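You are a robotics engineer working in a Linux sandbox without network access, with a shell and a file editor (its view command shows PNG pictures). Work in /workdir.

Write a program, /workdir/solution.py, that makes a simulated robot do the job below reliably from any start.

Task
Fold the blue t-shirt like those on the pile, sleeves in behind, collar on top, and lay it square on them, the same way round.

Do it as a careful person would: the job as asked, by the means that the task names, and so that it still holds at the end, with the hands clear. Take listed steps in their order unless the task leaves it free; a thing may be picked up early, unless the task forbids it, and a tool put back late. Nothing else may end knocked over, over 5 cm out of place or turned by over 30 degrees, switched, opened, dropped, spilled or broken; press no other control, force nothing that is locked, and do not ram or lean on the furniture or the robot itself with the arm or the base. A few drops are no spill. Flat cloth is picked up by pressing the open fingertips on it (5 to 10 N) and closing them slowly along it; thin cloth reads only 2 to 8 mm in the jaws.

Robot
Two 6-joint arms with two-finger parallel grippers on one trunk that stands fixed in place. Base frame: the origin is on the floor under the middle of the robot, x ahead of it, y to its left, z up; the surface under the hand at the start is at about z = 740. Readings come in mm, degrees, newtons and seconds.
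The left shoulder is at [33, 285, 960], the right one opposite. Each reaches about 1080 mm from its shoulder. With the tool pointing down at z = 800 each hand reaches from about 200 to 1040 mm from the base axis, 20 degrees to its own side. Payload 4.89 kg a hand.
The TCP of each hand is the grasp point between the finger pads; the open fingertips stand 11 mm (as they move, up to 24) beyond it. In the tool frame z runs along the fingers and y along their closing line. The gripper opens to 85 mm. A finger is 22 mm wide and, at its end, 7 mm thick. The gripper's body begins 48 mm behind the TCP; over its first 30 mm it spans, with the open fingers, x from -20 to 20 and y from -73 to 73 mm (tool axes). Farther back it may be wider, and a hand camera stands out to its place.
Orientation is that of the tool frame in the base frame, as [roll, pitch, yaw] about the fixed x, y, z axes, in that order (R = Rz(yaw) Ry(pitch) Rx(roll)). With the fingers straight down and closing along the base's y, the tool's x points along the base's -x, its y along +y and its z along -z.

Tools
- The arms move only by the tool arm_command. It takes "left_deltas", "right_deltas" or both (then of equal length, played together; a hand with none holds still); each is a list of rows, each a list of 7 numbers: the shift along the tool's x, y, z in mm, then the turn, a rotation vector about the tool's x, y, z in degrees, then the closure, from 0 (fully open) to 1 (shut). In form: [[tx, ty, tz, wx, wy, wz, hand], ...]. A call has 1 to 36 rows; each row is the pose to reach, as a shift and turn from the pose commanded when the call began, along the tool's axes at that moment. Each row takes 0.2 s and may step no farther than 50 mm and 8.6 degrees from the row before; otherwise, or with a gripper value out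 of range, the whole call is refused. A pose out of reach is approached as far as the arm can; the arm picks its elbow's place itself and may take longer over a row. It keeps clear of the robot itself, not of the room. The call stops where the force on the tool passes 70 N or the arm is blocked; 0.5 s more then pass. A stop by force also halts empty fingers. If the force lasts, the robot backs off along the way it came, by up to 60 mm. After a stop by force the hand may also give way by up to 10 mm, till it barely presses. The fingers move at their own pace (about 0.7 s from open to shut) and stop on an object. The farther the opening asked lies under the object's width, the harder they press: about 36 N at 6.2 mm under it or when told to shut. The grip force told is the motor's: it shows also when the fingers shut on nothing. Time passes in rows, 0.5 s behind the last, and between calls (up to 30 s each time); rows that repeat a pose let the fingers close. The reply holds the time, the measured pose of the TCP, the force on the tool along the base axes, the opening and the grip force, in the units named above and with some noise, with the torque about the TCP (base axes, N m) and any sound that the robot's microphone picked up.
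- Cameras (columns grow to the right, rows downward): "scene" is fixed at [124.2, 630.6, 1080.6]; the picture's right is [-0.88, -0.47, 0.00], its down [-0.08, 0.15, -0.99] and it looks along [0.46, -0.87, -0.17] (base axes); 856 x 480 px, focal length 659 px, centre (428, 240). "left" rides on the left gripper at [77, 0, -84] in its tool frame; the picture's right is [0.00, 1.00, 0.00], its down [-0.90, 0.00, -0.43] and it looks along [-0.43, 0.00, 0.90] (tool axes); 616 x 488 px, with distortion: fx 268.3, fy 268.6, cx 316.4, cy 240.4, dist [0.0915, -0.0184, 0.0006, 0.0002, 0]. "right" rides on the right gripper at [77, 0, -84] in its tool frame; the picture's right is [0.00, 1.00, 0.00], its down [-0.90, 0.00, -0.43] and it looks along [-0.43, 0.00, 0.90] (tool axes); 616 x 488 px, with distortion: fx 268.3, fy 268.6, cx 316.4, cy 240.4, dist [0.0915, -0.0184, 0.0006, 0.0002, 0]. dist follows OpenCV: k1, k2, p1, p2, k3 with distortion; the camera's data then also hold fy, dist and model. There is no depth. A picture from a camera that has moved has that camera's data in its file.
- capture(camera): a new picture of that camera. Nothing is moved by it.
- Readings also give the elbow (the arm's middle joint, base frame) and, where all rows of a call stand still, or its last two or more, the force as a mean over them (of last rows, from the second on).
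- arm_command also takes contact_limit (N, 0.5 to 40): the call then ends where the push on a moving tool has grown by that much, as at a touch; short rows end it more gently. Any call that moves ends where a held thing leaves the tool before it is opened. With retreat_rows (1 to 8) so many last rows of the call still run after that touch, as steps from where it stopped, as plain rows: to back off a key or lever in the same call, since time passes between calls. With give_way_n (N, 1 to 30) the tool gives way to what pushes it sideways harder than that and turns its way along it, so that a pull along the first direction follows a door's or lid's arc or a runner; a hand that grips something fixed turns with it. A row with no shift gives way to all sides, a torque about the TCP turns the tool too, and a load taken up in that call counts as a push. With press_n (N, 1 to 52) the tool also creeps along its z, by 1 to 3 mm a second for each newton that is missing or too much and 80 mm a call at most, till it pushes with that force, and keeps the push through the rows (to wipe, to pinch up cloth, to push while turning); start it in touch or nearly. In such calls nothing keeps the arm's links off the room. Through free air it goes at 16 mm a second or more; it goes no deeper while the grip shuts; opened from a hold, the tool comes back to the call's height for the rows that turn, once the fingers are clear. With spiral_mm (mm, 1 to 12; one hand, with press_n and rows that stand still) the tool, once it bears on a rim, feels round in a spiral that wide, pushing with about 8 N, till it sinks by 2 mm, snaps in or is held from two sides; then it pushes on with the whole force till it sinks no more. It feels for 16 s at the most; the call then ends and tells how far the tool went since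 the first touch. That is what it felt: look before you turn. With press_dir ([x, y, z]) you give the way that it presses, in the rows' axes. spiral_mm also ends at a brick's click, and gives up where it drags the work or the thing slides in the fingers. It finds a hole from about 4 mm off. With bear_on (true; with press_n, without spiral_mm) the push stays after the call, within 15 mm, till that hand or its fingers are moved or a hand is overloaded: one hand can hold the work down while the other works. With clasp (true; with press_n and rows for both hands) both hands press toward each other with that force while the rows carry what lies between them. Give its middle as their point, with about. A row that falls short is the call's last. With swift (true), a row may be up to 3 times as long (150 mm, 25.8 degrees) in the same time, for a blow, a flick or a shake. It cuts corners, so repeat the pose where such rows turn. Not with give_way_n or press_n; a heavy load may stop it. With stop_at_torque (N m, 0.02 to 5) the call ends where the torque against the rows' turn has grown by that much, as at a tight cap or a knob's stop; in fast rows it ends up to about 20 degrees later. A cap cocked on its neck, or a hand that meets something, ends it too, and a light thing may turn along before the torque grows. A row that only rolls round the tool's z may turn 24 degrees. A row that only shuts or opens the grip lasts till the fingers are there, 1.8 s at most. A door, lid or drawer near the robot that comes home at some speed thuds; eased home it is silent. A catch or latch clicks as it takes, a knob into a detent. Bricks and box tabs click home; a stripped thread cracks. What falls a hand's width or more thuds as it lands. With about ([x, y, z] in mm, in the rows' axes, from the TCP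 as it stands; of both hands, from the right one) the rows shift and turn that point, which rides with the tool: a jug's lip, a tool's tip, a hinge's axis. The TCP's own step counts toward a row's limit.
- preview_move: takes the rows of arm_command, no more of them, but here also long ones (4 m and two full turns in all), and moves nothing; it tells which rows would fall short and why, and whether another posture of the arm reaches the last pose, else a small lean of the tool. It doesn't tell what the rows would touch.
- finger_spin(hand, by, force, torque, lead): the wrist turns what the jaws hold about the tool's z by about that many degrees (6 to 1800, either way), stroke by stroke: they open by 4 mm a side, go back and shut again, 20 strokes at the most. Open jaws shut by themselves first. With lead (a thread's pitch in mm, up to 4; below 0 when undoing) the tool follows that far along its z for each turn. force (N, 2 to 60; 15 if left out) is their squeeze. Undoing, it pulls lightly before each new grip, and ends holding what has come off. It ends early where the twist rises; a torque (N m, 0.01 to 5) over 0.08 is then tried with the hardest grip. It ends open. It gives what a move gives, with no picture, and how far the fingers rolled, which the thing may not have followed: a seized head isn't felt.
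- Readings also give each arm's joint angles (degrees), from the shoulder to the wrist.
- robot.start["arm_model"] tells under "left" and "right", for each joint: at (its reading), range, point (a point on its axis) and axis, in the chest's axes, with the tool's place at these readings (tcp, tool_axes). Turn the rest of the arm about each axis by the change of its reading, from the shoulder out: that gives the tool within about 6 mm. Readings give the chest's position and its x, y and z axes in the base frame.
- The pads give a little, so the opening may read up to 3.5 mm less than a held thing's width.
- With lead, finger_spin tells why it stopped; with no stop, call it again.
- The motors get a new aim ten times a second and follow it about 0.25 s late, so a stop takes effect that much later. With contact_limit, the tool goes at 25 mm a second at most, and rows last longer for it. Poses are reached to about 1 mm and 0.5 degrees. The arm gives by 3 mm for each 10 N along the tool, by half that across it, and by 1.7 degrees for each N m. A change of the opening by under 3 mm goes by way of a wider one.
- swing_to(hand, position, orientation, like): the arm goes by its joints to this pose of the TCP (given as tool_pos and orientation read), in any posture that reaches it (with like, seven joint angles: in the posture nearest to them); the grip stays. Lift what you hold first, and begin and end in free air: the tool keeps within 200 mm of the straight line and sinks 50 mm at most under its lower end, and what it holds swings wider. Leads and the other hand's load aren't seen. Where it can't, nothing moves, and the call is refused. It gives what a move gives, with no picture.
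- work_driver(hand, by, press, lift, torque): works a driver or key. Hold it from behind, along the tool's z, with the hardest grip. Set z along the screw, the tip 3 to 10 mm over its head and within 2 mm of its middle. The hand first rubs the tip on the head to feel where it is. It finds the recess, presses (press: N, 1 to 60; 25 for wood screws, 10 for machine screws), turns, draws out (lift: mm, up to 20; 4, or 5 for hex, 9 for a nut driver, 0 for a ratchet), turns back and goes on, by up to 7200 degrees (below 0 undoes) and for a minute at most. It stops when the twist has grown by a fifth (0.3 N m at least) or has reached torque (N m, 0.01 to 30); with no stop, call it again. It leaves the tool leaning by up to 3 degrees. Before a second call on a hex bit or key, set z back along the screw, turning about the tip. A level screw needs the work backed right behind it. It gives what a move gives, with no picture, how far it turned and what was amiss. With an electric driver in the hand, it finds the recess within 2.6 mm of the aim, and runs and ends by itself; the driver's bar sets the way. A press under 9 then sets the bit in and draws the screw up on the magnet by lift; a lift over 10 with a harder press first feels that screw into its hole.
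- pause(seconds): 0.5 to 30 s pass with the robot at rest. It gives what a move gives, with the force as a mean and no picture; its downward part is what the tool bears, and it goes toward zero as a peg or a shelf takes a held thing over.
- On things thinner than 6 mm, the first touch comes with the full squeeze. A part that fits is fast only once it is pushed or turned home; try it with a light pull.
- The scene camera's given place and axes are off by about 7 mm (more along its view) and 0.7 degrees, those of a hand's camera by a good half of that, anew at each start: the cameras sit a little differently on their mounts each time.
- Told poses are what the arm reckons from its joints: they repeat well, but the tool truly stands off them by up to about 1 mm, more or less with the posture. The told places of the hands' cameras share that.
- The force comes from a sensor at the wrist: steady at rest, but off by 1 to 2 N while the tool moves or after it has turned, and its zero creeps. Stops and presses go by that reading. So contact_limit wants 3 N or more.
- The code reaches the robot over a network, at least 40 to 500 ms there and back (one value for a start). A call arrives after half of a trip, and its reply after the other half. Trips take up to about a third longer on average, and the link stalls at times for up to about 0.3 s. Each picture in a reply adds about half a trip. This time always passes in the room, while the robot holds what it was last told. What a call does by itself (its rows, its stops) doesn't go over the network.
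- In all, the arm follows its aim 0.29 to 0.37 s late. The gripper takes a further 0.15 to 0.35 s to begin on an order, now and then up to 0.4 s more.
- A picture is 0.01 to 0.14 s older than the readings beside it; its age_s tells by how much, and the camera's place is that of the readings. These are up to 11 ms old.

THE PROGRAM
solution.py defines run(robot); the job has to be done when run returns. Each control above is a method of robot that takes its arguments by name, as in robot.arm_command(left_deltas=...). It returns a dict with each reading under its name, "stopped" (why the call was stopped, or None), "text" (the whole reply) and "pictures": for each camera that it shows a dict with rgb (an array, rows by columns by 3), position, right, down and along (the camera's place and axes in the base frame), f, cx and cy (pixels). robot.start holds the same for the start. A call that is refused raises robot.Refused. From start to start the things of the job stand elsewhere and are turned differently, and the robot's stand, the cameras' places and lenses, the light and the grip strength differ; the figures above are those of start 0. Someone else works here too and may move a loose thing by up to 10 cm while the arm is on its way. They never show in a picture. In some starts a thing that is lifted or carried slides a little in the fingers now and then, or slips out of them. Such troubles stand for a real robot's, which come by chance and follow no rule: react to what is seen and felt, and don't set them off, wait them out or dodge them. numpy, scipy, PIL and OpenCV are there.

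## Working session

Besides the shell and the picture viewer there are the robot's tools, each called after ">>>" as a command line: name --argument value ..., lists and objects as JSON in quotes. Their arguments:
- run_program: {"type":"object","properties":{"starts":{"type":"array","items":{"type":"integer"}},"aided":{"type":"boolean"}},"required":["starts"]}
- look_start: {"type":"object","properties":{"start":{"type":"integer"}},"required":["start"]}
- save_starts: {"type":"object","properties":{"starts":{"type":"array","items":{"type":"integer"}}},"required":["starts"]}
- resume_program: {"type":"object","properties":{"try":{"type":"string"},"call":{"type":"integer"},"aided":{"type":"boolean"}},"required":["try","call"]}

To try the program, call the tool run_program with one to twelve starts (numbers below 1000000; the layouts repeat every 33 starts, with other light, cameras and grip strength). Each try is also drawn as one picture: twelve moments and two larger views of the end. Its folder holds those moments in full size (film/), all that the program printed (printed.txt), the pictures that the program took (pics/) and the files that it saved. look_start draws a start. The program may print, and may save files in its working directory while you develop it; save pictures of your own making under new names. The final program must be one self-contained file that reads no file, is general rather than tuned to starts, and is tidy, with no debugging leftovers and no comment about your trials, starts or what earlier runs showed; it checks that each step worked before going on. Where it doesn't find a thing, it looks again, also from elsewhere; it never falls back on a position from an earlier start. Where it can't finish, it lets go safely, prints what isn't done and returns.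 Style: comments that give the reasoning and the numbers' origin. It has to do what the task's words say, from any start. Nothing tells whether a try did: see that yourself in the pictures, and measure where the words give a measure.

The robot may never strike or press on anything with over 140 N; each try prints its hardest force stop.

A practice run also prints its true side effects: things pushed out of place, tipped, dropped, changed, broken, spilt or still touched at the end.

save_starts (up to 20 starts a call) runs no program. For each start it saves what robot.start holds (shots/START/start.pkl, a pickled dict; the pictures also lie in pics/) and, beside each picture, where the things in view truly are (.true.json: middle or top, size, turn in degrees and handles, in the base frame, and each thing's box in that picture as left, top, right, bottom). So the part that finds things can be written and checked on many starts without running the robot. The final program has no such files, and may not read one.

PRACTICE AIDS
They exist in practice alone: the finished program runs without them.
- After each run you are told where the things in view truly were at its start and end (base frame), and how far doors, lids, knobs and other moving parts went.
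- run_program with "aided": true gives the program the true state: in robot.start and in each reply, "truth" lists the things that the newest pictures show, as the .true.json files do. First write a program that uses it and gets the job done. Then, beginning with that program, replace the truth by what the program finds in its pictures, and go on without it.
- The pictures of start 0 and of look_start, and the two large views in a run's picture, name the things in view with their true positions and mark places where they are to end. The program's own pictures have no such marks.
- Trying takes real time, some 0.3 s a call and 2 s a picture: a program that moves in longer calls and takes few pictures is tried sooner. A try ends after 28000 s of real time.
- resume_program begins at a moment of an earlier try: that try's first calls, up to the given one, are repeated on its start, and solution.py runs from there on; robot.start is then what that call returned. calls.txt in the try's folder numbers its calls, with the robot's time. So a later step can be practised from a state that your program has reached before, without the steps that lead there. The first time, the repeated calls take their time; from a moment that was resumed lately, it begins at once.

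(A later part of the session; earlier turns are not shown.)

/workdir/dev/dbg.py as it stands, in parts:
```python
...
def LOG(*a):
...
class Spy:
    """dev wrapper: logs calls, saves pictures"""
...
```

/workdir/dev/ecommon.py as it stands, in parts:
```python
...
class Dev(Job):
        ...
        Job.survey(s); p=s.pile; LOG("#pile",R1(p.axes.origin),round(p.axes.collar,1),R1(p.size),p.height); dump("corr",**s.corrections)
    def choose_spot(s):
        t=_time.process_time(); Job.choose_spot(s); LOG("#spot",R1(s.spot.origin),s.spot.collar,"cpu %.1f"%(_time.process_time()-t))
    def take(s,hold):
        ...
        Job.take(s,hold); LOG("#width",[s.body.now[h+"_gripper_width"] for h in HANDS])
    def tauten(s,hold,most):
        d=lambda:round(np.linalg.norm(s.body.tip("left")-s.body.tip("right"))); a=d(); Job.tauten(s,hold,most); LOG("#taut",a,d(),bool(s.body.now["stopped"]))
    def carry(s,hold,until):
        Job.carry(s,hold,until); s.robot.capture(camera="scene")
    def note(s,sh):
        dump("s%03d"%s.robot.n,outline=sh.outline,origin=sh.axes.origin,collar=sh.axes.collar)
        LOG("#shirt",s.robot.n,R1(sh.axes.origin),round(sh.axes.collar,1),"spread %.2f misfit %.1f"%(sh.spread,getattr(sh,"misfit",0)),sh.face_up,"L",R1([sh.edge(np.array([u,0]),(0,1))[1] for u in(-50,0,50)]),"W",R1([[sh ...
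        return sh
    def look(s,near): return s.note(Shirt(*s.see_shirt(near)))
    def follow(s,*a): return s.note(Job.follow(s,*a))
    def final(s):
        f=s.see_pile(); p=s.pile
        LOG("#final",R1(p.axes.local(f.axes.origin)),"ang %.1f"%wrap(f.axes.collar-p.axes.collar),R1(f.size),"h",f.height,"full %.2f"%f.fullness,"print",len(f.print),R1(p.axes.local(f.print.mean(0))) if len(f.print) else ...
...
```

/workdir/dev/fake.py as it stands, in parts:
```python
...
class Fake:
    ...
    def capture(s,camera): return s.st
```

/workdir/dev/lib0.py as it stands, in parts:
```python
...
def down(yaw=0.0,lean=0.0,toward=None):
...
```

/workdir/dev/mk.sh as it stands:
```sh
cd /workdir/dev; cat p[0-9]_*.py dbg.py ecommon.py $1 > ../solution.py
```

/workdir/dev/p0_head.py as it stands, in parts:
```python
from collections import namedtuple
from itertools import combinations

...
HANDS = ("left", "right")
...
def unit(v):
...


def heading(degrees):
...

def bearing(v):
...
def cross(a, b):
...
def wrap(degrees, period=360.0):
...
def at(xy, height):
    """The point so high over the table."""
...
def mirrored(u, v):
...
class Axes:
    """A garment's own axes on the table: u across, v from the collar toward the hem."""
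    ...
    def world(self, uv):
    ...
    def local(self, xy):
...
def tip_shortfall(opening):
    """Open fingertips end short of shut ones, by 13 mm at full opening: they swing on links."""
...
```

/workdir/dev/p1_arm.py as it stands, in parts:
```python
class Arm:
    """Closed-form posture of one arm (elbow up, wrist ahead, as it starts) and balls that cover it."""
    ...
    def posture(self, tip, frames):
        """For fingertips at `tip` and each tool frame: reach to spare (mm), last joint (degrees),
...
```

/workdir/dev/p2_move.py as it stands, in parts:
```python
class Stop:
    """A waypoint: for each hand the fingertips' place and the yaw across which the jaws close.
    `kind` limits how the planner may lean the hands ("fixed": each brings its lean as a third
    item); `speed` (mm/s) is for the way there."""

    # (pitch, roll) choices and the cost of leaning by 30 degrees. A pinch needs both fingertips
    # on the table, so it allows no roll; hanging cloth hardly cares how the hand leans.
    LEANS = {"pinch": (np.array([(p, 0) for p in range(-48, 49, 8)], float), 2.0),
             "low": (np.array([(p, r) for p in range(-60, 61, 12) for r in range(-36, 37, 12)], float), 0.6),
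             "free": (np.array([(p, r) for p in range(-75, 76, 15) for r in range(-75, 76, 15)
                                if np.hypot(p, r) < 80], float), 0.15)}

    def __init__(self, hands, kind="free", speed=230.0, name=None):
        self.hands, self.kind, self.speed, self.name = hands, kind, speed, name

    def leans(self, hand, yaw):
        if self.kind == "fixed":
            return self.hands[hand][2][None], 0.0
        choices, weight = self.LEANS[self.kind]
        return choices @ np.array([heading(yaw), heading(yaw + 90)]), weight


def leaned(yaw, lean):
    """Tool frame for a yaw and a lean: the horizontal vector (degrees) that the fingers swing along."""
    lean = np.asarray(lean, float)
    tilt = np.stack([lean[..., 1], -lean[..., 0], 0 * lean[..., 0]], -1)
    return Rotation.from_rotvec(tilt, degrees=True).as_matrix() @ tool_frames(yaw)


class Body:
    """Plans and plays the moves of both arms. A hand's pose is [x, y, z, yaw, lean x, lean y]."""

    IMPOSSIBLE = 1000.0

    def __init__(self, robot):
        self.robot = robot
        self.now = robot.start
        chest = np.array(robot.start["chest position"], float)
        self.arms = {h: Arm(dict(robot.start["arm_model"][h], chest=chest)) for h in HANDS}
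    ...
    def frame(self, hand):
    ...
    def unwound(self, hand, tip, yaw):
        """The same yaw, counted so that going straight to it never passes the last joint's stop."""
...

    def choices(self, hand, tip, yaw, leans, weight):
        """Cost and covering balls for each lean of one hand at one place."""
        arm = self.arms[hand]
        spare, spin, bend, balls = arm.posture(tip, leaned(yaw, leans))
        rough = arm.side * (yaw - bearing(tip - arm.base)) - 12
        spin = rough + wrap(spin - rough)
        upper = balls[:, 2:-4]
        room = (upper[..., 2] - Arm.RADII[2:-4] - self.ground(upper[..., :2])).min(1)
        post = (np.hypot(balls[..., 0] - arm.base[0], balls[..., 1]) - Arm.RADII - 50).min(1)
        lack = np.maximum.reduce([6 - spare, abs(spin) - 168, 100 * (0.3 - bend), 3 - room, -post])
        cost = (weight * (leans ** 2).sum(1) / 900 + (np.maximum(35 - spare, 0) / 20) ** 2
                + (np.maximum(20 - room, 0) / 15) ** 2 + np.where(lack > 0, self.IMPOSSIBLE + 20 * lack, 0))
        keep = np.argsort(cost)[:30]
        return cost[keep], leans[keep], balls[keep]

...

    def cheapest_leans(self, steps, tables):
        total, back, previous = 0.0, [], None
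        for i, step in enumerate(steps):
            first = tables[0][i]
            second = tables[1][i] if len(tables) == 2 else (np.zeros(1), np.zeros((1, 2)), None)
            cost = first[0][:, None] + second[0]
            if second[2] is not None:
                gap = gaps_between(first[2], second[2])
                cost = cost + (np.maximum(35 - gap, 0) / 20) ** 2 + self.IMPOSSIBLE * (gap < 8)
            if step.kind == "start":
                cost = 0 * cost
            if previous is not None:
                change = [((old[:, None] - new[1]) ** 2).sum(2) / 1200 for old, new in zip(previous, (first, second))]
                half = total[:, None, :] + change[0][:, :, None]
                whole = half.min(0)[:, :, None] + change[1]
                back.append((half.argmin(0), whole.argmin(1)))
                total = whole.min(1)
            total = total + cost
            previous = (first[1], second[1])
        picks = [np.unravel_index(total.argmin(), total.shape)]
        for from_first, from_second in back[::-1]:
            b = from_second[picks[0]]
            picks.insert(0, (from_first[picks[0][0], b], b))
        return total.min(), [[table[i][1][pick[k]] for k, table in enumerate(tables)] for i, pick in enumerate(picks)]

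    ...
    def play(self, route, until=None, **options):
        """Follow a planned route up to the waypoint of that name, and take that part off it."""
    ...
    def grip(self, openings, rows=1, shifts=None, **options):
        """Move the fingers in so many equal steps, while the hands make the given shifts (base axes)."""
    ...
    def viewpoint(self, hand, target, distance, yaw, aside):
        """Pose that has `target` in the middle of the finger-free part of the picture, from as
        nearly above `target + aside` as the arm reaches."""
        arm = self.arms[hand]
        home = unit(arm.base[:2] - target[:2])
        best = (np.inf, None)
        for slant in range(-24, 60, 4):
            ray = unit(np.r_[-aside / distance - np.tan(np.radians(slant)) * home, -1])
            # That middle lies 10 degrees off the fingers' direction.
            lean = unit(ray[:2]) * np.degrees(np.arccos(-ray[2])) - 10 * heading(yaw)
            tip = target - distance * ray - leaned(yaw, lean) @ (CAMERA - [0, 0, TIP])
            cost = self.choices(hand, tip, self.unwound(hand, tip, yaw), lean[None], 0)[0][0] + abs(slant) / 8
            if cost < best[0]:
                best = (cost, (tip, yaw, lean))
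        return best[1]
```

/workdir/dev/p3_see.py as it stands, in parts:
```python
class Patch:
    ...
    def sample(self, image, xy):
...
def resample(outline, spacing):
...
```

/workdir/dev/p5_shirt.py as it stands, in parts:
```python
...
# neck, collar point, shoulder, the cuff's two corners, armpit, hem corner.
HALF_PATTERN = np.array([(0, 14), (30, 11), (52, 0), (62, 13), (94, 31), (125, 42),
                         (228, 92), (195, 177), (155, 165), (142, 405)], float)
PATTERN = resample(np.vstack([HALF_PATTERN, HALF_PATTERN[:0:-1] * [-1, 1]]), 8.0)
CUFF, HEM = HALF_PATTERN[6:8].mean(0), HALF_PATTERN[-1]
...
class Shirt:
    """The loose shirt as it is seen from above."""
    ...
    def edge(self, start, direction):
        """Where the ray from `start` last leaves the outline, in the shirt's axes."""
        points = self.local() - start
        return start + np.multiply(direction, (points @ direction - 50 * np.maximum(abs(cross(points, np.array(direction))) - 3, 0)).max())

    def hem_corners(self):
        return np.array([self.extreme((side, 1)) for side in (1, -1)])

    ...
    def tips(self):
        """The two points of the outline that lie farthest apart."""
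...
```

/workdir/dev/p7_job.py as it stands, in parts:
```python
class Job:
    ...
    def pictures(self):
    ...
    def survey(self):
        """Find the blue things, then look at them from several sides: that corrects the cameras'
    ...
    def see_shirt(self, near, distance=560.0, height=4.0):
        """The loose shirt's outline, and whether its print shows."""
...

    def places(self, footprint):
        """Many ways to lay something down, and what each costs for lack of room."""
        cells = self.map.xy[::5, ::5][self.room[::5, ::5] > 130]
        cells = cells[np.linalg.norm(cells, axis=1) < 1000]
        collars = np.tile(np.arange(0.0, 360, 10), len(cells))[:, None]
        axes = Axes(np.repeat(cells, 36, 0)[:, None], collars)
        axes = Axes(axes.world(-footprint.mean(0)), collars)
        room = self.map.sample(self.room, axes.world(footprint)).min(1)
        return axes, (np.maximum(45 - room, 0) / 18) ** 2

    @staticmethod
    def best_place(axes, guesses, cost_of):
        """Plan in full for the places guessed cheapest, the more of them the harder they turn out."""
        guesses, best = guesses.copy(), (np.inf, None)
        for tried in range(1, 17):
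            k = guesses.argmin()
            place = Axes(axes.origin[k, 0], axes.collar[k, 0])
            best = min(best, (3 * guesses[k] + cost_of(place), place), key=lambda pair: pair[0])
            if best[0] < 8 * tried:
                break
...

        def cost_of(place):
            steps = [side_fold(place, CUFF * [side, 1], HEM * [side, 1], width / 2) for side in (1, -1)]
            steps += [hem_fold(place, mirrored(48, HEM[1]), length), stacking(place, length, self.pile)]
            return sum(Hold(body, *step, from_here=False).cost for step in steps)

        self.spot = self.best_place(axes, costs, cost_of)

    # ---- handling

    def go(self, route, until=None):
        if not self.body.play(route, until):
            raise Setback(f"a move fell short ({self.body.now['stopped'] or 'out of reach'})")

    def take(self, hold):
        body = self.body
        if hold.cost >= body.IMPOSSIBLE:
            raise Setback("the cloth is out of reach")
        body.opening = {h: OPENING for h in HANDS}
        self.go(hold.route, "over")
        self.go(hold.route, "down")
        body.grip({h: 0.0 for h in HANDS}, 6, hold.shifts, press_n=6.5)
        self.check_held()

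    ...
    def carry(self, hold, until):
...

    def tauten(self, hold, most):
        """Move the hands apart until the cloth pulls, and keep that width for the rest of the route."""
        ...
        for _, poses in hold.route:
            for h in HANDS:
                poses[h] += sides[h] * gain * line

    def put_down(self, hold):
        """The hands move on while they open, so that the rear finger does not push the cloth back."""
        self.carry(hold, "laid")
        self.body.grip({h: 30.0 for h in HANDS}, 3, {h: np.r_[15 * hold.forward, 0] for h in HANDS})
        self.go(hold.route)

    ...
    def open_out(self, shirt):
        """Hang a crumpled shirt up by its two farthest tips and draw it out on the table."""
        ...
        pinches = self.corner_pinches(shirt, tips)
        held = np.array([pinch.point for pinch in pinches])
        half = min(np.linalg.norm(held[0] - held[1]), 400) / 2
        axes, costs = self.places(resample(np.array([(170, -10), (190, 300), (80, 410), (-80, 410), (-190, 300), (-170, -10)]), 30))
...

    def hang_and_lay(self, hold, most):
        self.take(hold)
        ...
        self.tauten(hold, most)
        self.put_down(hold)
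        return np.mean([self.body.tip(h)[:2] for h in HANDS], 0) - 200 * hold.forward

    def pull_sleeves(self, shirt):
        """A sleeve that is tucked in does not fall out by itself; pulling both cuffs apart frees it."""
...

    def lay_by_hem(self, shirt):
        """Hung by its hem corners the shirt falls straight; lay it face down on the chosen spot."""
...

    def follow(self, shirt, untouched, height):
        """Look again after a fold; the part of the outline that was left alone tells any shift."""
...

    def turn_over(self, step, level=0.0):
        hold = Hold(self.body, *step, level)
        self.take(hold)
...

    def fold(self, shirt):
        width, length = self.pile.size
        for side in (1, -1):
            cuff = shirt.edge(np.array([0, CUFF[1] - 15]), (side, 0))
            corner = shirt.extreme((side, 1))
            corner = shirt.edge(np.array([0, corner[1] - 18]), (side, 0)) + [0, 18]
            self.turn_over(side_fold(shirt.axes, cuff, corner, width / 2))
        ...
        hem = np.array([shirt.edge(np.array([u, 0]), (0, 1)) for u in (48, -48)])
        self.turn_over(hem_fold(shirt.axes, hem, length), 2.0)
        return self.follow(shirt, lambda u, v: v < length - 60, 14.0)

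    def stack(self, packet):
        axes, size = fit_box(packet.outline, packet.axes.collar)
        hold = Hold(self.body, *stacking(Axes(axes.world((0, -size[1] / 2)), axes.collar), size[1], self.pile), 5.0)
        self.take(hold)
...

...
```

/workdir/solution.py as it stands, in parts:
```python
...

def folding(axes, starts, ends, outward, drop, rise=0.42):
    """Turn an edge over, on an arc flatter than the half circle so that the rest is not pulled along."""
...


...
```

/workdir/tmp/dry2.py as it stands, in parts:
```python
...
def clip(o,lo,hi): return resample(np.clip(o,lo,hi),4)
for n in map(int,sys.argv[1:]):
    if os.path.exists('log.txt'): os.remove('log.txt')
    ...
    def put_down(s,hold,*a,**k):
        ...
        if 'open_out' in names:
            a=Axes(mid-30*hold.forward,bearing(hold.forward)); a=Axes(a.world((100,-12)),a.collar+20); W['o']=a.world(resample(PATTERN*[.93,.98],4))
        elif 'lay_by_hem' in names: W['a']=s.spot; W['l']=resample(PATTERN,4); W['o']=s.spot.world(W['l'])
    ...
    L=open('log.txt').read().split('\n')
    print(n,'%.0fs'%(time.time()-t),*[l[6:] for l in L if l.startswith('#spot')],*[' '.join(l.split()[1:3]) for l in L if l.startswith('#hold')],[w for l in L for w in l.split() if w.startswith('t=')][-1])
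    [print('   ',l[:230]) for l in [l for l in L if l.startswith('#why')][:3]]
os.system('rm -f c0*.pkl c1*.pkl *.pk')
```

View /workdir/tmp/a.png

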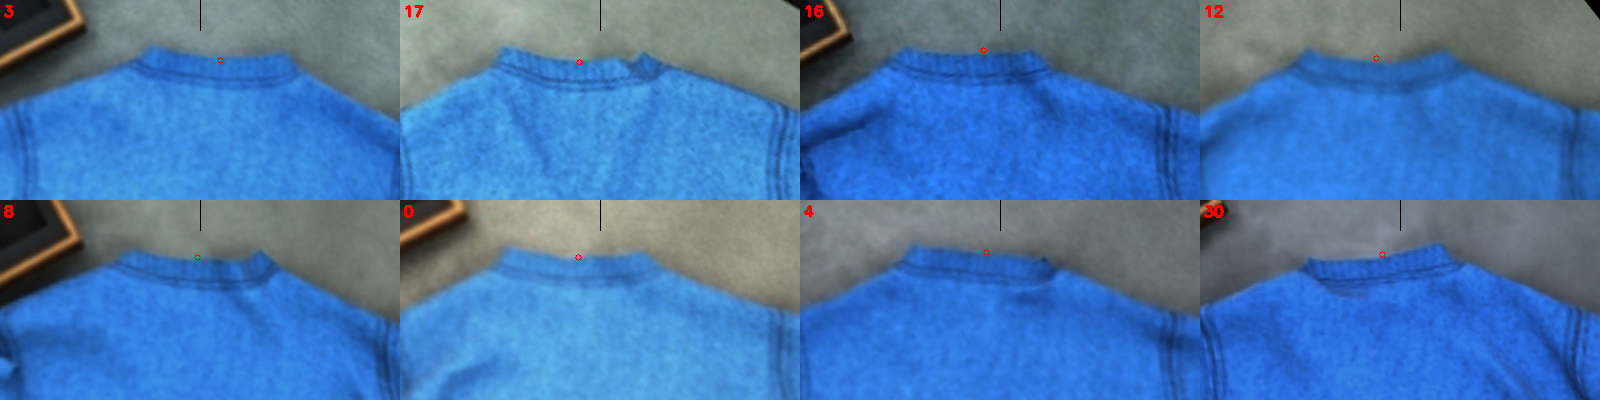

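```bash
cd /workdir/dev; python3 - <<'EOF'
s=open('p2_move.py').read()
a=s.index("class Stop:"); b=s.index("def leaned")
s=s[:a]+'''class Stop:
    """A waypoint: for each hand a pose [x, y, z, yaw, lean x, lean y] of its fingertips. The lean is
    a wish; `kind` says how far the planner may depart from it. `speed` (mm/s) is for the way there."""

    # (pitch, roll) choices, and the cost of being 30 degrees off the wish. A pinch needs both
    # fingertips on the table, so it allows no roll; hanging cloth hardly cares how the hand leans.
    ANY = np.array([(p, r) for p in range(-84, 85, 12) for r in range(-84, 85, 12) if np.hypot(p, r) < 88], float)
    LEANS = {"pinch": (np.array([(p, 0) for p in range(-56, 57, 8)], float), 2.0),
             "low": (ANY, 1.0), "free": (ANY, 0.15)}

    def __init__(self, poses, kind="free", speed=230.0, name=None):
        self.poses, self.kind, self.speed, self.name = poses, kind, speed, name

    def leans(self, pose):
        """The leans to choose from, and what each costs."""
        if self.kind not in self.LEANS:
            return pose[None, 4:], np.zeros(1)
        choices, weight = self.LEANS[self.kind]
        leans = choices @ heading(pose[3] + np.array([0, 90]))
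        return leans, weight * ((leans - pose[4:]) ** 2).sum(1) / 900


'''+s[b:]
s=s.replace('''    """Plans and plays the moves of both arms. A hand's pose is [x, y, z, yaw, lean x, lean y]."""''','''    """Plans and plays the moves of both arms."""''')
a=s.index("    def choices("); b=s.index("    def cheapest_leans")
s=s[:a]+'''    def choices(self, hand, stop, pose, caution=0.0):
        """Cost and covering balls for the best leans of one hand at one waypoint. Plans for cloth that
        is yet to be laid take `caution`: it may come to lie 25 mm off."""
        arm, (leans, cost) = self.arms[hand], stop.leans(pose)
        spare, spin, bend, balls = arm.posture(pose[:3], leaned(pose[3], leans))
        rough = arm.side * (pose[3] - bearing(pose[:3] - arm.base)) - 12
        spin = rough + wrap(spin - rough)
        upper = balls[:, 2:-4]
        room = (upper[..., 2] - Arm.RADII[2:-4] - self.ground(upper[..., :2])).min(1)
        post = (np.hypot(balls[..., 0] - arm.base[0], balls[..., 1]) - Arm.RADII - 50).min(1)
        lack = np.maximum.reduce([6 - spare, abs(spin) - 168, 100 * (0.3 - bend), 3 - room, -post])
        cost = (cost + (1 + 6 * caution) * (np.maximum(35 - spare, 0) / 20) ** 2 + (np.maximum(20 - room, 0) / 15) ** 2
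                + np.where(lack > 0, self.IMPOSSIBLE + 20 * lack, 0))
        keep = np.argsort(cost)[:32]
        return cost[keep], leans[keep], balls[keep]

    def plan(self, stops, from_here=True):
        """Choose for each hand which way round its jaws stand, and its lean at every waypoint, so
        that all is in reach and clear (dynamic programming). Gives (cost, [(stop, poses)])."""
        hands, first = list(stops[0].poses), int(from_here)
        stops = [Stop({h: self.pose(h) for h in hands}, "start")] * first + list(stops)
        marks, steps = [0.0], [stops[0]]
        for i, (before, stop) in enumerate(zip(stops, stops[1:])):
            parts = int(max(np.linalg.norm(stop.poses[h][:3] - before.poses[h][:3]) for h in hands) // 140) + 1
            parts += 3 * (before.kind == "start")       # the wrists may turn far on this leg
            marks += [i + k / parts for k in range(1, parts + 1)]
            steps += [Stop(None, "free", stop.speed)] * (parts - 1) + [stop]
        options = {h: [] for h in hands}
        for h in hands:
            for flip in (0,) if stops[-1].kind == "fixed" else (0, 180):
                poses = np.array([stop.poses[h] for stop in stops])
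                poses[first:, 3] += self.unwound(h, poses[first, :3], poses[first, 3] + flip) - poses[first, 3]
                track = np.column_stack([np.interp(marks, range(len(stops)), column) for column in poses.T])
                options[h].append((track, [self.choices(h, step, pose, 1 - first) for step, pose in zip(steps, track)]))
        best = (np.inf, None)
        bound = lambda pair: sum(c[0][0] for _, table in pair for c in table[first:])
        for pair in sorted(product(*options.values()), key=bound):
            if bound(pair) >= best[0]:
                break
            cost, leans = self.cheapest_leans(steps, [table for _, table in pair])
            cost += sum(np.abs(np.diff(track[:, 3])).sum() for track, _ in pair) / 300
            if cost < best[0]:
                best = (cost, [(step, {h: np.r_[pair[k][0][i, :4], leans[i][k]] for k, h in enumerate(hands)})
                               for i, step in enumerate(steps)][first:])
        return best

'''+s[b:]
s=s.replace('''            cost = self.choices(hand, tip, self.unwound(hand, tip, yaw), lean[None], 0)[0][0] + abs(slant) / 8
            if cost < best[0]:
                best = (cost, (tip, yaw, lean))''','''            pose = np.r_[tip, self.unwound(hand, tip, yaw), lean]
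            cost = self.choices(hand, Stop(None, "fixed"), pose)[0][0] + abs(slant) / 8
            if cost < best[0]:
                best = (cost, pose)''')
open('p2_move.py','w').write(s)
s=open('p0_head.py').read(); s=s.replace("import combinations","import combinations, product"); open('p0_head.py','w').write(s)

s=open('p5_shirt.py').read()
a=s.index("HALF_PATTERN ="); b=s.index("PATTERN = resample")
s=s[:a]+'''HALF_PATTERN = np.array([(0, 7), (25, 6), (44, 0), (57, 16), (100, 32), (150, 50),
                         (228, 92), (196, 177), (158, 178), (158, 432)], float)
'''+s[b:]
s=s.replace('''    def hem_corners(self):''','''    def centre(self):
        """Lay the axis through the middle of the collar, which stands out as a bump, and of the body."""
        for _ in range(2):
            u, v = self.local().T
            bump = np.clip(v.min() + 17 - v, 0, 5)
            neck = self.axes.world((np.average(u, weights=bump), v.min()))
            body = np.mean([self.edge((0, v), (side, 0)) for side in (1, -1) for v in (260, 310, 360)], 0)
            self.axes = Axes(neck, bearing(neck - self.axes.world(body)))

    def hem_corners(self):''')
a=s.index("        points = self.local() - start"); b=s.index("    def centre")
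s=s[:a]+'''        points, direction = self.local() - start, np.array(direction, float)
        along, off = points @ direction, abs(cross(points, direction))
        return start + direction * along[off < off.min() + 3].max()

'''+s[b:]
open('p5_shirt.py','w').write(s)
EOF
cat > p6_hold.py <<'EOF'
OPENING = 44.0      # jaws before a pinch: the inner finger INSET inside the edge, the outer one clear of it
INSET = 28.0
TRAIL = 30.0
RISE = 0.42
TAPER = (6, 16)
GRIP_U = 56.0

# The inner finger comes down on `point` and stays there, so that the garment is not dragged; the
# outer one slides in from the bearing `outward`, which may be varied by `slack` to gain reach.
Pinch = namedtuple("Pinch", "point outward slack")
# Where both hands' fingertips go next, at one height or each at its own, and by how many degrees
# they trail behind the hands there.
Leg = namedtuple("Leg", "points height kind speed name trail", defaults=("low", 150.0, None, 0.0))


class Hold:
    """The planned route on which two hands pinch the cloth, carry it along legs and rise again."""

    def __init__(self, body, pinches, legs, level=0.0, stiff=False, from_here=True):
        self.cost, self.route = np.inf, None
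        self.forward = unit(np.mean(legs[-1].points, 0) - np.mean(legs[-2].points, 0))
        legs = legs + [Leg(legs[-1].points + 25 * self.forward, legs[-1].height + 70, trail=legs[-1].trail)]
        held = np.array([pinch.point for pinch in pinches])
        rough = awkwardness(body, [(held, 0)] + [leg[:2] for leg in legs])
        for k in np.argsort(rough):
            if rough[k] > min(rough) + (3 if self.cost < body.IMPOSSIBLE else 8):
                break
            hands = HANDS[::1 - 2 * k]
            ways = np.array([self.easiest_way(body, h, pinch) for h, pinch in zip(hands, pinches)])
            stops = self.stops(hands, held, ways, legs, level)
            cost, route = body.plan(stops, from_here)
            if stiff and cost < body.IMPOSSIBLE:
                cost, route = cost, body.plan(self.untwisted(stops, route), from_here)[1]
            cost += sum(((way - pinch.outward) / 30) ** 2 for way, pinch in zip(ways, pinches))
            if cost < self.cost:
                self.cost, self.route = cost, route
                self.shifts = {h: np.r_[-OPENING / 2 * heading(way), 0] for h, way in zip(hands, ways)}
        for stop, poses in self.route:
            for pose in poses.values():     # a leaning fingertip, 22 mm wide, comes down with its corner
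                pose[2] += 11 * np.sin(np.radians(np.linalg.norm(pose[4:]))) * (stop.name in ("down", "laid"))

    @staticmethod
    def easiest_way(body, hand, pinch):
        """A pinching hand can lean only across its closing line, so far away that line must turn."""
        def cost(way):
            tip = at(pinch.point + OPENING / 2 * heading(way), 0)
            poses = [np.r_[tip, body.unwound(hand, tip, way + turn), 0, 0] for turn in (90, -90)]
            return (((way - pinch.outward) / 30) ** 2
                    + 2 * min(body.choices(hand, Stop(None, "pinch"), pose)[0][0] for pose in poses))

        return min(pinch.outward + np.linspace(-1, 1, 9) * pinch.slack, key=cost)

    def stops(self, hands, held, ways, legs, level):
        """Both hands turn with the line between them, and never the way round that crosses the arms."""
        sides = np.array([1, -1] if hands == HANDS else [-1, 1])

        def stop(points, height, turn, trail, *rest):
            places = zip(hands, points, height + np.zeros(2), ways + 90 + turn)
            return Stop({h: np.r_[at(p, z), yaw, -trail * self.forward] for h, p, z, yaw in places}, *rest)

        def state(points, height):
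            line = sides @ points
            return np.r_[np.mean(points, 0), 90 + wrap(bearing(line) - 90), np.linalg.norm(line), height + np.zeros(2)]

        jaws = held + OPENING / 2 * heading(ways)
        stops = [stop(jaws, level + 90, 0, 0, "pinch", 230.0, "over"),
                 stop(jaws, level + 3 - tip_shortfall(OPENING), 0, 0, "pinch", 120.0, "down")]
        first = before = state(held, level)
        for leg in legs:
            after = state(leg.points, leg.height)
            for step in np.linspace(before, after, int(abs(after[2] - before[2]) // 35) + 2)[1:]:
                points = step[:2] + np.outer(sides, heading(step[2])) * step[3] / 2
                stops.append(stop(points, step[4:], step[2] - first[2], leg.trail, leg.kind, leg.speed))
            stops[-1].name, before = leg.name, after
        return stops

    @staticmethod
    def untwisted(stops, route):
        """A thick packet would be wrung if the hands pitched while they hold it, so they wish for
        the pitch that the hardest waypoint needs from the pinch on."""
        for h in HANDS:
            pitch = max((poses[h][4:] @ heading(poses[h][3]) for stop, poses in route if stop.poses), key=abs)
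            for stop, poses in route:
                if stop.poses:
                    stop.poses[h][4:] += pitch * heading(poses[h][3])
        return stops


def awkwardness(body, path):
    """A quick guess at what a hold costs, for each way of sharing it between the hands. `path`
    lists (pair of points, height); the pairs may be whole arrays of candidates."""
    bases = np.array([body.arms[h].base[:2] for h in HANDS])
    costs = [0.0, 0.0]
    for k, order in enumerate((1, -1)):
        for points, height in path:
            points = points[..., ::order, :]
            # Upright hands reach 920 mm and leaning ones 1060, less above the shoulders.
            far = np.linalg.norm(points - bases, axis=-1) + 0.15 * np.maximum(height - 220, 0)
            reach = np.maximum([(far - 860) / 100, (far - 1020) / 15, (380 - points[..., 0]) / 70], 0)
            uncrossed = cross(unit(points - bases), unit(points[..., :1, :] - points[..., 1:, :])).max(-1)
            costs[k] = costs[k] + ((reach ** 2).sum((0, -1)) + (np.maximum(0.8 - uncrossed, 0) / 0.3) ** 2) / len(path)
    return costs


def laying(pinches, ends, way, length=410.0):
    """Lift cloth until it hangs free, then draw it down along `way`. The hands go a little faster
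    than they sink, so that what already lies on the table is pulled smooth."""
    return pinches, [Leg(np.array([pinch.point for pinch in pinches]), 100, speed=200.0),
                     Leg(ends - length * way, length + 20, "free", 230.0, "hung"),
                     Leg(ends - (length - 25) * way, length - 15, "free", 230.0),
                     Leg(ends - 80 * way, 50, speed=230.0, trail=TRAIL),
                     Leg(ends, 8, speed=120.0, name="laid", trail=TRAIL)]


def folding(axes, starts, ends, outward, slack, drop):
    """Turn an edge over, on an arc flatter than the half circle so that the rest is not pulled along."""
    starts, ends = axes.world(starts), axes.world(ends)
    height = RISE * np.linalg.norm(ends - starts, axis=1)
    legs = []
    for angle in np.radians([45, 90, 135, 180]):
        part = (1 - np.cos(angle)) / 2
        legs.append(Leg(starts + part * (ends - starts), part * drop + height * np.sin(angle), trail=part * TRAIL))
    return [Pinch(p, bearing(outward), slack) for p in starts], legs[:-1] + [legs[-1]._replace(name="laid")]


def side_fold(axes, cuff, corner, half_width):
    """Sleeve and hem corner go in together. The fold runs narrower toward the hem, so that the
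    lower half later hides behind the upper. The bend itself takes up about 12 mm."""
    side = np.sign(cuff[0])
    starts = np.array([cuff - [side * INSET, 0], corner - [side * INSET, 20]])
    lines = side * (half_width - np.array(TAPER))
    ends = np.column_stack([2 * lines - starts[:, 0] + side * 12, starts[:, 1]])
    return folding(axes, starts, ends, side * axes.u, 80, 12)


def hem_fold(axes, hem_points, length):
    """The hem goes up behind the shoulders. The thick bend takes up about 20 mm."""
    starts = hem_points - [0, INSET]
    ends = np.column_stack([starts[:, 0], 2 * length - starts[:, 1] + 20])
    return *folding(axes, starts, ends, axes.v, 40, 20), 2.0


def stacking(axes, length, pile, short=0.0):
    """Hang the packet up by its fold, which pins all flaps, set its collar on the pile's collar
    and lower it toward the pile's fold: that turns it face up. `axes` start at its collar."""
    held = axes.world(mirrored(GRIP_U, length - 32))
    hang = length - 6
    over_pile = lambda v: pile.axes.world(mirrored(-GRIP_U, v + short - length / 2))
    legs = [Leg(held - 0.3 * hang * axes.v, 0.68 * hang),
            Leg(held - 0.8 * hang * axes.v, hang + 20),
            Leg(held - 0.8 * hang * axes.v, hang + pile.height + 40, name="hung"),
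            Leg(over_pile(-4), hang + pile.height + 40, speed=180.0, name="above"),
            Leg(over_pile(-4), hang + pile.height, speed=100.0),
            Leg(over_pile(0.53 * hang), 0.62 * hang + pile.height, speed=120.0, trail=TRAIL / 2),
            Leg(over_pile(hang - 16), pile.height + 19, speed=120.0, name="laid", trail=TRAIL)]
    return [Pinch(p, axes.collar + 180, 24) for p in held], legs, 5.0, True


EOF
python3 - <<'EOF'
s=open('p7_job.py').read()
a=s.index("    def places("); b=s.index("    # ---- handling")
s=s[:a]+'''    def best_place(self, footprint, paths_for, cost_of):
        """Where to lay something down. All places are rated by room and by a guess at the holds that
        follow; the best are planned in full, the more of them the harder they turn out."""
        def cramped(axes):
            return (np.maximum(45 - self.map.sample(self.room, axes.world(footprint)).min(-1), 0) / 14) ** 2

        def rated(middle, collar):
            place = Axes(Axes(middle, collar).world(-footprint.mean(0)), collar)
            return 8 * cramped(place) + cost_of(place), middle, place

        cells = self.map.xy[::5, ::5][self.room[::5, ::5] > 130]
        middles, collars = np.repeat(cells, 36, 0), np.tile(np.arange(0.0, 360, 10), len(cells))
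        axes = Axes(Axes(middles[:, None], collars[:, None]).world(-footprint.mean(0)), collars[:, None])
        guesses = cramped(axes) + sum(np.minimum(*awkwardness(self.body, path)) for path in paths_for(axes))
        best = (np.inf,)
        for tried in range(1, 13):
            k = guesses.argmin()
            best = min(best, rated(middles[k], collars[k]), key=itemgetter(0))
            if best[0] < 14 * tried:
                return best[2]
            guesses[(np.linalg.norm(middles - middles[k], axis=1) < 70) & (abs(wrap(collars - collars[k])) < 15)] = np.inf
        for _ in range(3):      # at the limit of reach a small shift or turn may do it
            for step in np.vstack([np.diag([20, 20, 7]), -np.diag([20, 20, 7])]):
                if best[0] > self.body.IMPOSSIBLE:
                    best = min(best, rated(best[1] + step[:2], best[2].collar + step[2]), key=itemgetter(0))
        return best[2]

    def fold_cost(self, place):
        """What the folds and the way to the pile would cost with the shirt flat in this place."""
        width, length = self.pile.size
        steps = [side_fold(place, CUFF * [side, 1], HEM * [side, 1], width / 2) for side in (1, -1)]
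        steps += [hem_fold(place, mirrored(48, HEM[1]), length), stacking(place, length, self.pile, self.short(length))[:3]]
        return sum(Hold(self.body, *step, from_here=False).cost for step in steps)

    def short(self, length):
        """By how much the hands fall short of hanging the packet over the pile's collar."""
        for short in np.arange(0.0, 100, 3):
            points = self.pile.axes.world(mirrored(GRIP_U, short - length / 2 - 4))
            poses = [np.r_[at(p, length + self.pile.height + 34), self.pile.axes.collar + 90, 0, 0] for p in points]
            if all(self.body.choices(h, Stop(None), pose)[0][0] < self.body.IMPOSSIBLE for h, pose in zip(HANDS, poses)):
                return short
        return 0.0

    def choose_spot(self, pinches=None, face_up=False):
        """Where the shirt should lie face down, laid there by these pinches at its hem."""
        length = self.pile.size[1]

        def paths_for(axes):
            corners = lambda v: axes.world(mirrored(-HEM[0] if face_up else HEM[0], v))
            taken = [(np.array([pinch.point for pinch in pinches]), 0)] if pinches else []
            return [taken + [(corners(0), 430), (corners(HEM[1]), 0)],
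                    *[[(axes.world(np.array([CUFF, HEM]) * [side, 1]), 0)] for side in (1, -1)],
                    [(axes.world(mirrored(GRIP_U, v)), 0) for v in (HEM[1] + 30, 80)],
                    [(axes.world(mirrored(GRIP_U, length)), 0), (self.pile.axes.world(mirrored(-GRIP_U, length)), 0)]]

        def cost_of(place):
            own = [Pinch(p, place.collar + turn, 60) for p, turn in zip(place.world(mirrored(*HEM - 20)), (135, -135))]
            return self.fold_cost(place) + Hold(self.body, *hem_lay(pinches or own, place, face_up), from_here=False).cost

        self.spot = self.best_place(np.vstack([PATTERN[::3], mirrored(50, -25)]), paths_for, cost_of)

'''+s[b:]
s=s.replace('''        body.grip({h: 0.0 for h in HANDS}, 6, hold.shifts, press_n=6.5)
''','''        for h in HANDS:
            body.grip({h: 0.0}, 6, hold.shifts, press_n=6.5, press_dir=(-body.frame(h)[2]).tolist())
''')
s=s.replace('''        self.body.grip({h: 30.0 for h in HANDS}, 3, {h: np.r_[15 * hold.forward, 0] for h in HANDS})''','''        shifts = {h: 15 * np.r_[hold.forward, abs(self.body.frame(h)[2, 1])] for h in HANDS}
        self.body.grip({h: 30.0 for h in HANDS}, 3, shifts)''')
a=s.index("        held = np.array([pinch.point for pinch in pinches])\n        half ="); b=s.index("    def hang_and_lay")
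s=s[:a]+'''        half = min(np.linalg.norm(tips[0] - tips[1]), 440) / 2
        # The hem comes to lie 270 to 390 mm behind the hands, askew to one side or the other.
        hems = [np.array([(30, 385), (-205, 272)]), np.array([(205, 272), (-30, 385)])]
        footprint = resample(np.array([(170, -10), *hems[1], *hems[0], (-170, -10)], float)[[0, 1, 3, 2, 4, 5]], 30)
        lay = lambda place: laying(pinches, place.world(mirrored(half, 0)), -place.v, 390.0)

        def paths_for(axes):
            first = [(tips, 0), (axes.world(mirrored(half, 390)), 410), (axes.world(mirrored(half, 0)), 0)]
            return [first] + [[(axes.world(hem), 0), (self.spot.world(mirrored(*HEM)), 0)] for hem in hems]

        def cost_of(place):
            onward = sum(min(awkwardness(body, path)) for path in paths_for(place)[1:])
            return Hold(body, *lay(place), from_here=False).cost + 8 * onward

        return self.hang_and_lay(Hold(body, *lay(self.best_place(footprint, paths_for, cost_of))), 70)

'''+s[b:]
a=s.index("        held = np.array([pinch.point for pinch in pinches])\n        ends = self.spot"); b=s.index("    def follow")
s=s[:a]+'''        self.choose_spot(pinches, shirt.face_up)
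        return self.hang_and_lay(Hold(self.body, *hem_lay(pinches, self.spot, shirt.face_up)), 70)

'''+s[b:]
a=s.index("    def pull_sleeves"); b=s.index("    def lay_by_hem"); s=s[:a]+s[b:]
a=s.index("    def tauten"); b=s.index("    def put_down")
s=s[:a]+'''    def tauten(self, most):
        """Move the hands apart until the cloth pulls, and give the width at which it is just taut."""
        body = self.body
        line = body.tip("left") - body.tip("right")
        step = np.r_[unit(line), 0, 0, 0] * (most - np.linalg.norm(line)) / 2
        body.play([(Stop(None, speed=25.0), {h: body.pose(h) + s * step for h, s in zip(HANDS, (1, -1))})], contact_limit=3)
        return np.linalg.norm(body.tip("left") - body.tip("right")) - 8

'''+s[b:]
a=s.index("    def hang_and_lay"); b=s.index("        self.put_down(hold)\n        return np.mean")
s=s[:a]+'''    def hang_and_lay(self, hold, slack):
        """The route is planned for the widest hold; the cloth is lifted `slack` narrower, then pulled taut."""
        most = hold.width()
        self.take(hold)
        hold.narrow(most - slack, "hung")
        self.carry(hold, "hung")
        hold.narrow(self.tauten(most + 8))
'''+s[b:]
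s=s.replace("cost_of))), 70)","cost_of))), 40)").replace("shirt.face_up)), 70)","shirt.face_up)), 45)")
s=s.replace('''    def turn_over(self, step, level=0.0):
        hold = Hold(self.body, *step, level)''','''    def turn_over(self, step):
        hold = Hold(self.body, *step)''')
s=s.replace("hem_fold(shirt.axes, hem, length), 2.0)","hem_fold(shirt.axes, hem, length - 2))")
s=s.replace("corner[1] - 18]), (side, 0)) + [0, 18]","corner[1] - 20]), (side, 0)) + [0, 20]")
s=s.replace("        width, length = self.pile.size\n        for side in (1, -1):\n            cuff","        width, length = self.pile.size\n        shirt.centre()\n        for side in (1, -1):\n            cuff")
s=s.replace("size[1], self.pile), 5.0)","size[1], self.pile, self.short(size[1])))")
open('p7_job.py','w').write(s)
s=open('p6_hold.py').read()
s=s.replace('''    @staticmethod
    def untwisted''','''    def width(self):
        left, right = (self.route[-1][1][h][:2] for h in HANDS)
        return np.linalg.norm(left - right)

    def narrow(self, width, until=None):
        """Bring the hands to no more than this far apart, up to the waypoint of that name."""
        for stop, poses in self.route:
            line = poses["left"][:2] - poses["right"][:2]
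            step = unit(line) * max(np.linalg.norm(line) - width, 0) / 2
            poses["left"][:2] -= step
            poses["right"][:2] += step
            if until and stop.name == until:
                break

    @staticmethod
    def untwisted''')
s=s.replace('''def folding(''','''def hem_lay(pinches, place, face_up):
    """A taut hem puts the pinches at most 300 mm apart. Swapping their ends turns the shirt over."""
    return laying(pinches, place.world(mirrored(-150 if face_up else 150, HEM[1] - 12)), place.v)


def folding(''')
open('p6_hold.py','w').write(s)
s=open('p0_head.py').read(); s=s.replace("import combinations, product\n","import combinations, product\nfrom operator import itemgetter\n"); open('p0_head.py','w').write(s)
s=open('ecommon.py').read()
s=s.replace("def choose_spot(s):","def choose_spot(s,*a):").replace("Job.choose_spot(s)","Job.choose_spot(s,*a)")
s=s.replace("def tauten(s,hold,most):","def tauten(s,most):").replace("Job.tauten(s,hold,most); LOG(\"#taut\",a,d(),bool(s.body.now[\"stopped\"]))","w=Job.tauten(s,most); LOG(\"#taut\",a,d(),bool(s.body.now[\"stopped\"])); return w")
s=s.replace("""s.robot.capture(camera="scene")
    def note""","""s.robot.capture(camera="scene")
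        if until=="laid" and "fold" in [f.function for f in _insp.stack()]: s.pictures()
    def note""")
s=s.replace("    def look(s,near): return s.note(Shirt(*s.see_shirt(near)))","""    def look(s,near):
        sh=Shirt(*s.see_shirt(near))
        if sh.misfit<9: sh.centre()
        return s.note(sh)""")
open('ecommon.py','w').write(s)
EOF
cat > e17.py <<'EOF'
def run(robot):
    global TRAIL,RISE
    r=Spy(robot); key=int(r.truth["blue t-shirt"]["centre"][0])
    TRAIL,RISE,N={524:(30,.5,1),464:(0,.5,2),478:(30,.42,2),558:(40,.5,1),484:(0,.5,1),529:(30,.42,1),537:(30,.55,2)}.get(key,(30,.48,1)); LOG("#V",TRAIL,RISE,N)
    j=Dev(r); j.survey(); j.choose_spot()
    sh=j.look(np.array(r.truth["blue t-shirt"]["centre"][:2]))
    try:
        sh=j.look(j.open_out(sh))
        for _ in range(N): sh=j.look(j.lay_by_hem(sh))
        j.stack(j.fold(sh)); j.final()
    except Setback as e: print(e)
EOF
sh mk.sh e17.py; cd ../tmp; python3 mkmap.py 022_start{1,3,4,6,8,12,16,17,30} 021_start24 | tail -10
python3 - <<'EOF'
s=open('dry2.py').read()
s=s.replace("a=Axes(mid-30*hold.forward,bearing(hold.forward)); a=Axes(a.world((100,-12)),a.collar+20); W['o']=a.world(resample(PATTERN*[.93,.98],4))","W['o']=Axes(mid-25*hold.forward,bearing(hold.forward)).world(O1)")
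s=s.replace("for n in map","""d='/workdir/runs/022_start0/'; import glob
_s=pickle.load(open(sorted(glob.glob(d+'s[0-9]*.pk'))[1],'rb')); _p=np.array(pickle.load(open(sorted(glob.glob(d+'h*.pk'))[0],'rb'))['pts'][1][1])[:,:2]; _a=bearing(_p[0]-_p[1])+90; O1=Axes(_p.mean(0),_s['collar']+wrap(_a-_s['collar'],180)).local(_s['outline'])
os.makedirs(f'/tmp/dry{os.getpid()}'); os.chdir(f'/tmp/dry{os.getpid()}')
for n in map""").replace("os.system('rm -f c0*.pkl c1*.pkl *.pk')","os.system(f'rm -rf /tmp/dry{os.getpid()}')").replace("' '.join(l.split()[1:3])","l.split()[2]").replace("][:3]]","][:2]]")
open('dry2.py','w').write(s)
EOF
rm -f c0*.pkl; cat > dryall.sh <<'EOF'
cd /workdir/tmp; export OMP_NUM_THREADS=1 OPENBLAS_NUM_THREADS=1; echo ${@:-$(ls maps | sed 's/.pkl//' | sort -n)} | xargs -n1 -P2 sh -c 'python3 dry2.py $0 2>&1 | awk "/!!/{if(n++<1)print;next}{print}" | tail -6'
EOF
sh dryall.sh 0 2 6 7 10 14 15 22 24 31
```

```text
1 61 [0. 2.] 0.8 [183. 222.] 0.93
3 58 [-1.  1.] 1.5 [184. 222.] 0.92
4 58 [-0.  3.] 1.4 [183. 221.] 0.93
6 64 [1. 2.] 0.8 [180. 219.] 0.93
8 58 [0. 2.] 1.1 [183. 222.] 0.93
12 58 [-0.  2.] 1.0 [183. 222.] 0.93
16 55 [-1.  3.] 0.7 [184. 222.] 0.93
17 61 [-9.  2.] -1.6 [205. 222.] 0.84
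30 55 [-0.  1.] 0.5 [183. 221.] 0.92
24 55 [-0.  1.] 1.3 [183. 223.] 0.93
Traceback (most recent call last):
  File "/workdir/tmp/dry2.py", line 11, in <module>
    M=pickle.load(open(f'maps/{n}.pkl','rb')); W={'o':M['heap'],'stage':0}
                  ~~~~^^^^^^^^^^^^^^^^^^^^^^
FileNotFoundError: [Errno 2] No such file or directory: 'maps/0.pkl'
Traceback (most recent call last):
  File "/workdir/tmp/dry2.py", line 11, in <module>
    M=pickle.load(open(f'maps/{n}.pkl','rb')); W={'o':M['heap'],'stage':0}
                  ~~~~^^^^^^^^^^^^^^^^^^^^^^
FileNotFoundError: [Errno 2] No such file or directory: 'maps/2.pkl'
Traceback (most recent call last):
  File "/workdir/tmp/dry2.py", line 11, in <module>
    M=pickle.load(open(f'maps/{n}.pkl','rb')); W={'o':M['heap'],'stage':0}
                  ~~~~^^^^^^^^^^^^^^^^^^^^^^
FileNotFoundError: [Errno 2] No such file or directory: 'maps/6.pkl'
Traceback (most recent call last):
  File "/workdir/tmp/dry2.py", line 11, in <module>
    M=pickle.load(open(f'maps/{n}.pkl','rb')); W={'o':M['heap'],'stage':0}
                  ~~~~^^^^^^^^^^^^^^^^^^^^^^
FileNotFoundError: [Errno 2] No such file or directory: 'maps/7.pkl'
Traceback (most recent call last):
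  File "/workdir/tmp/dry2.py", line 11, in <module>
    M=pickle.load(open(f'maps/{n}.pkl','rb')); W={'o':M['heap'],'stage':0}
                  ~~~~^^^^^^^^^^^^^^^^^^^^^^
FileNotFoundError: [Errno 2] No such file or directory: 'maps/10.pkl'
Traceback (most recent call last):
  File "/workdir/tmp/dry2.py", line 11, in <module>
    M=pickle.load(open(f'maps/{n}.pkl','rb')); W={'o':M['heap'],'stage':0}
                  ~~~~^^^^^^^^^^^^^^^^^^^^^^
FileNotFoundError: [Errno 2] No such file or directory: 'maps/14.pkl'
Traceback (most recent call last):
  File "/workdir/tmp/dry2.py", line 11, in <module>
    M=pickle.load(open(f'maps/{n}.pkl','rb')); W={'o':M['heap'],'stage':0}
                  ~~~~^^^^^^^^^^^^^^^^^^^^^^
FileNotFoundError: [Errno 2] No such file or directory: 'maps/22.pkl'
Traceback (most recent call last):
  File "/workdir/tmp/dry2.py", line 11, in <module>
    M=pickle.load(open(f'maps/{n}.pkl','rb')); W={'o':M['heap'],'stage':0}
                  ~~~~^^^^^^^^^^^^^^^^^^^^^^
FileNotFoundError: [Errno 2] No such file or directory: 'maps/15.pkl'
Traceback (most recent call last):
  File "/workdir/tmp/dry2.py", line 11, in <module>
    M=pickle.load(open(f'maps/{n}.pkl','rb')); W={'o':M['heap'],'stage':0}
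                  ~~~~^^^^^^^^^^^^^^^^^^^^^^
FileNotFoundError: [Errno 2] No such file or directory: 'maps/24.pkl'
Traceback (most recent call last):
  File "/workdir/tmp/dry2.py", line 11, in <module>
    M=pickle.load(open(f'maps/{n}.pkl','rb')); W={'o':M['heap'],'stage':0}
                  ~~~~^^^^^^^^^^^^^^^^^^^^^^
FileNotFoundError: [Errno 2] No such file or directory: 'maps/31.pkl'
```

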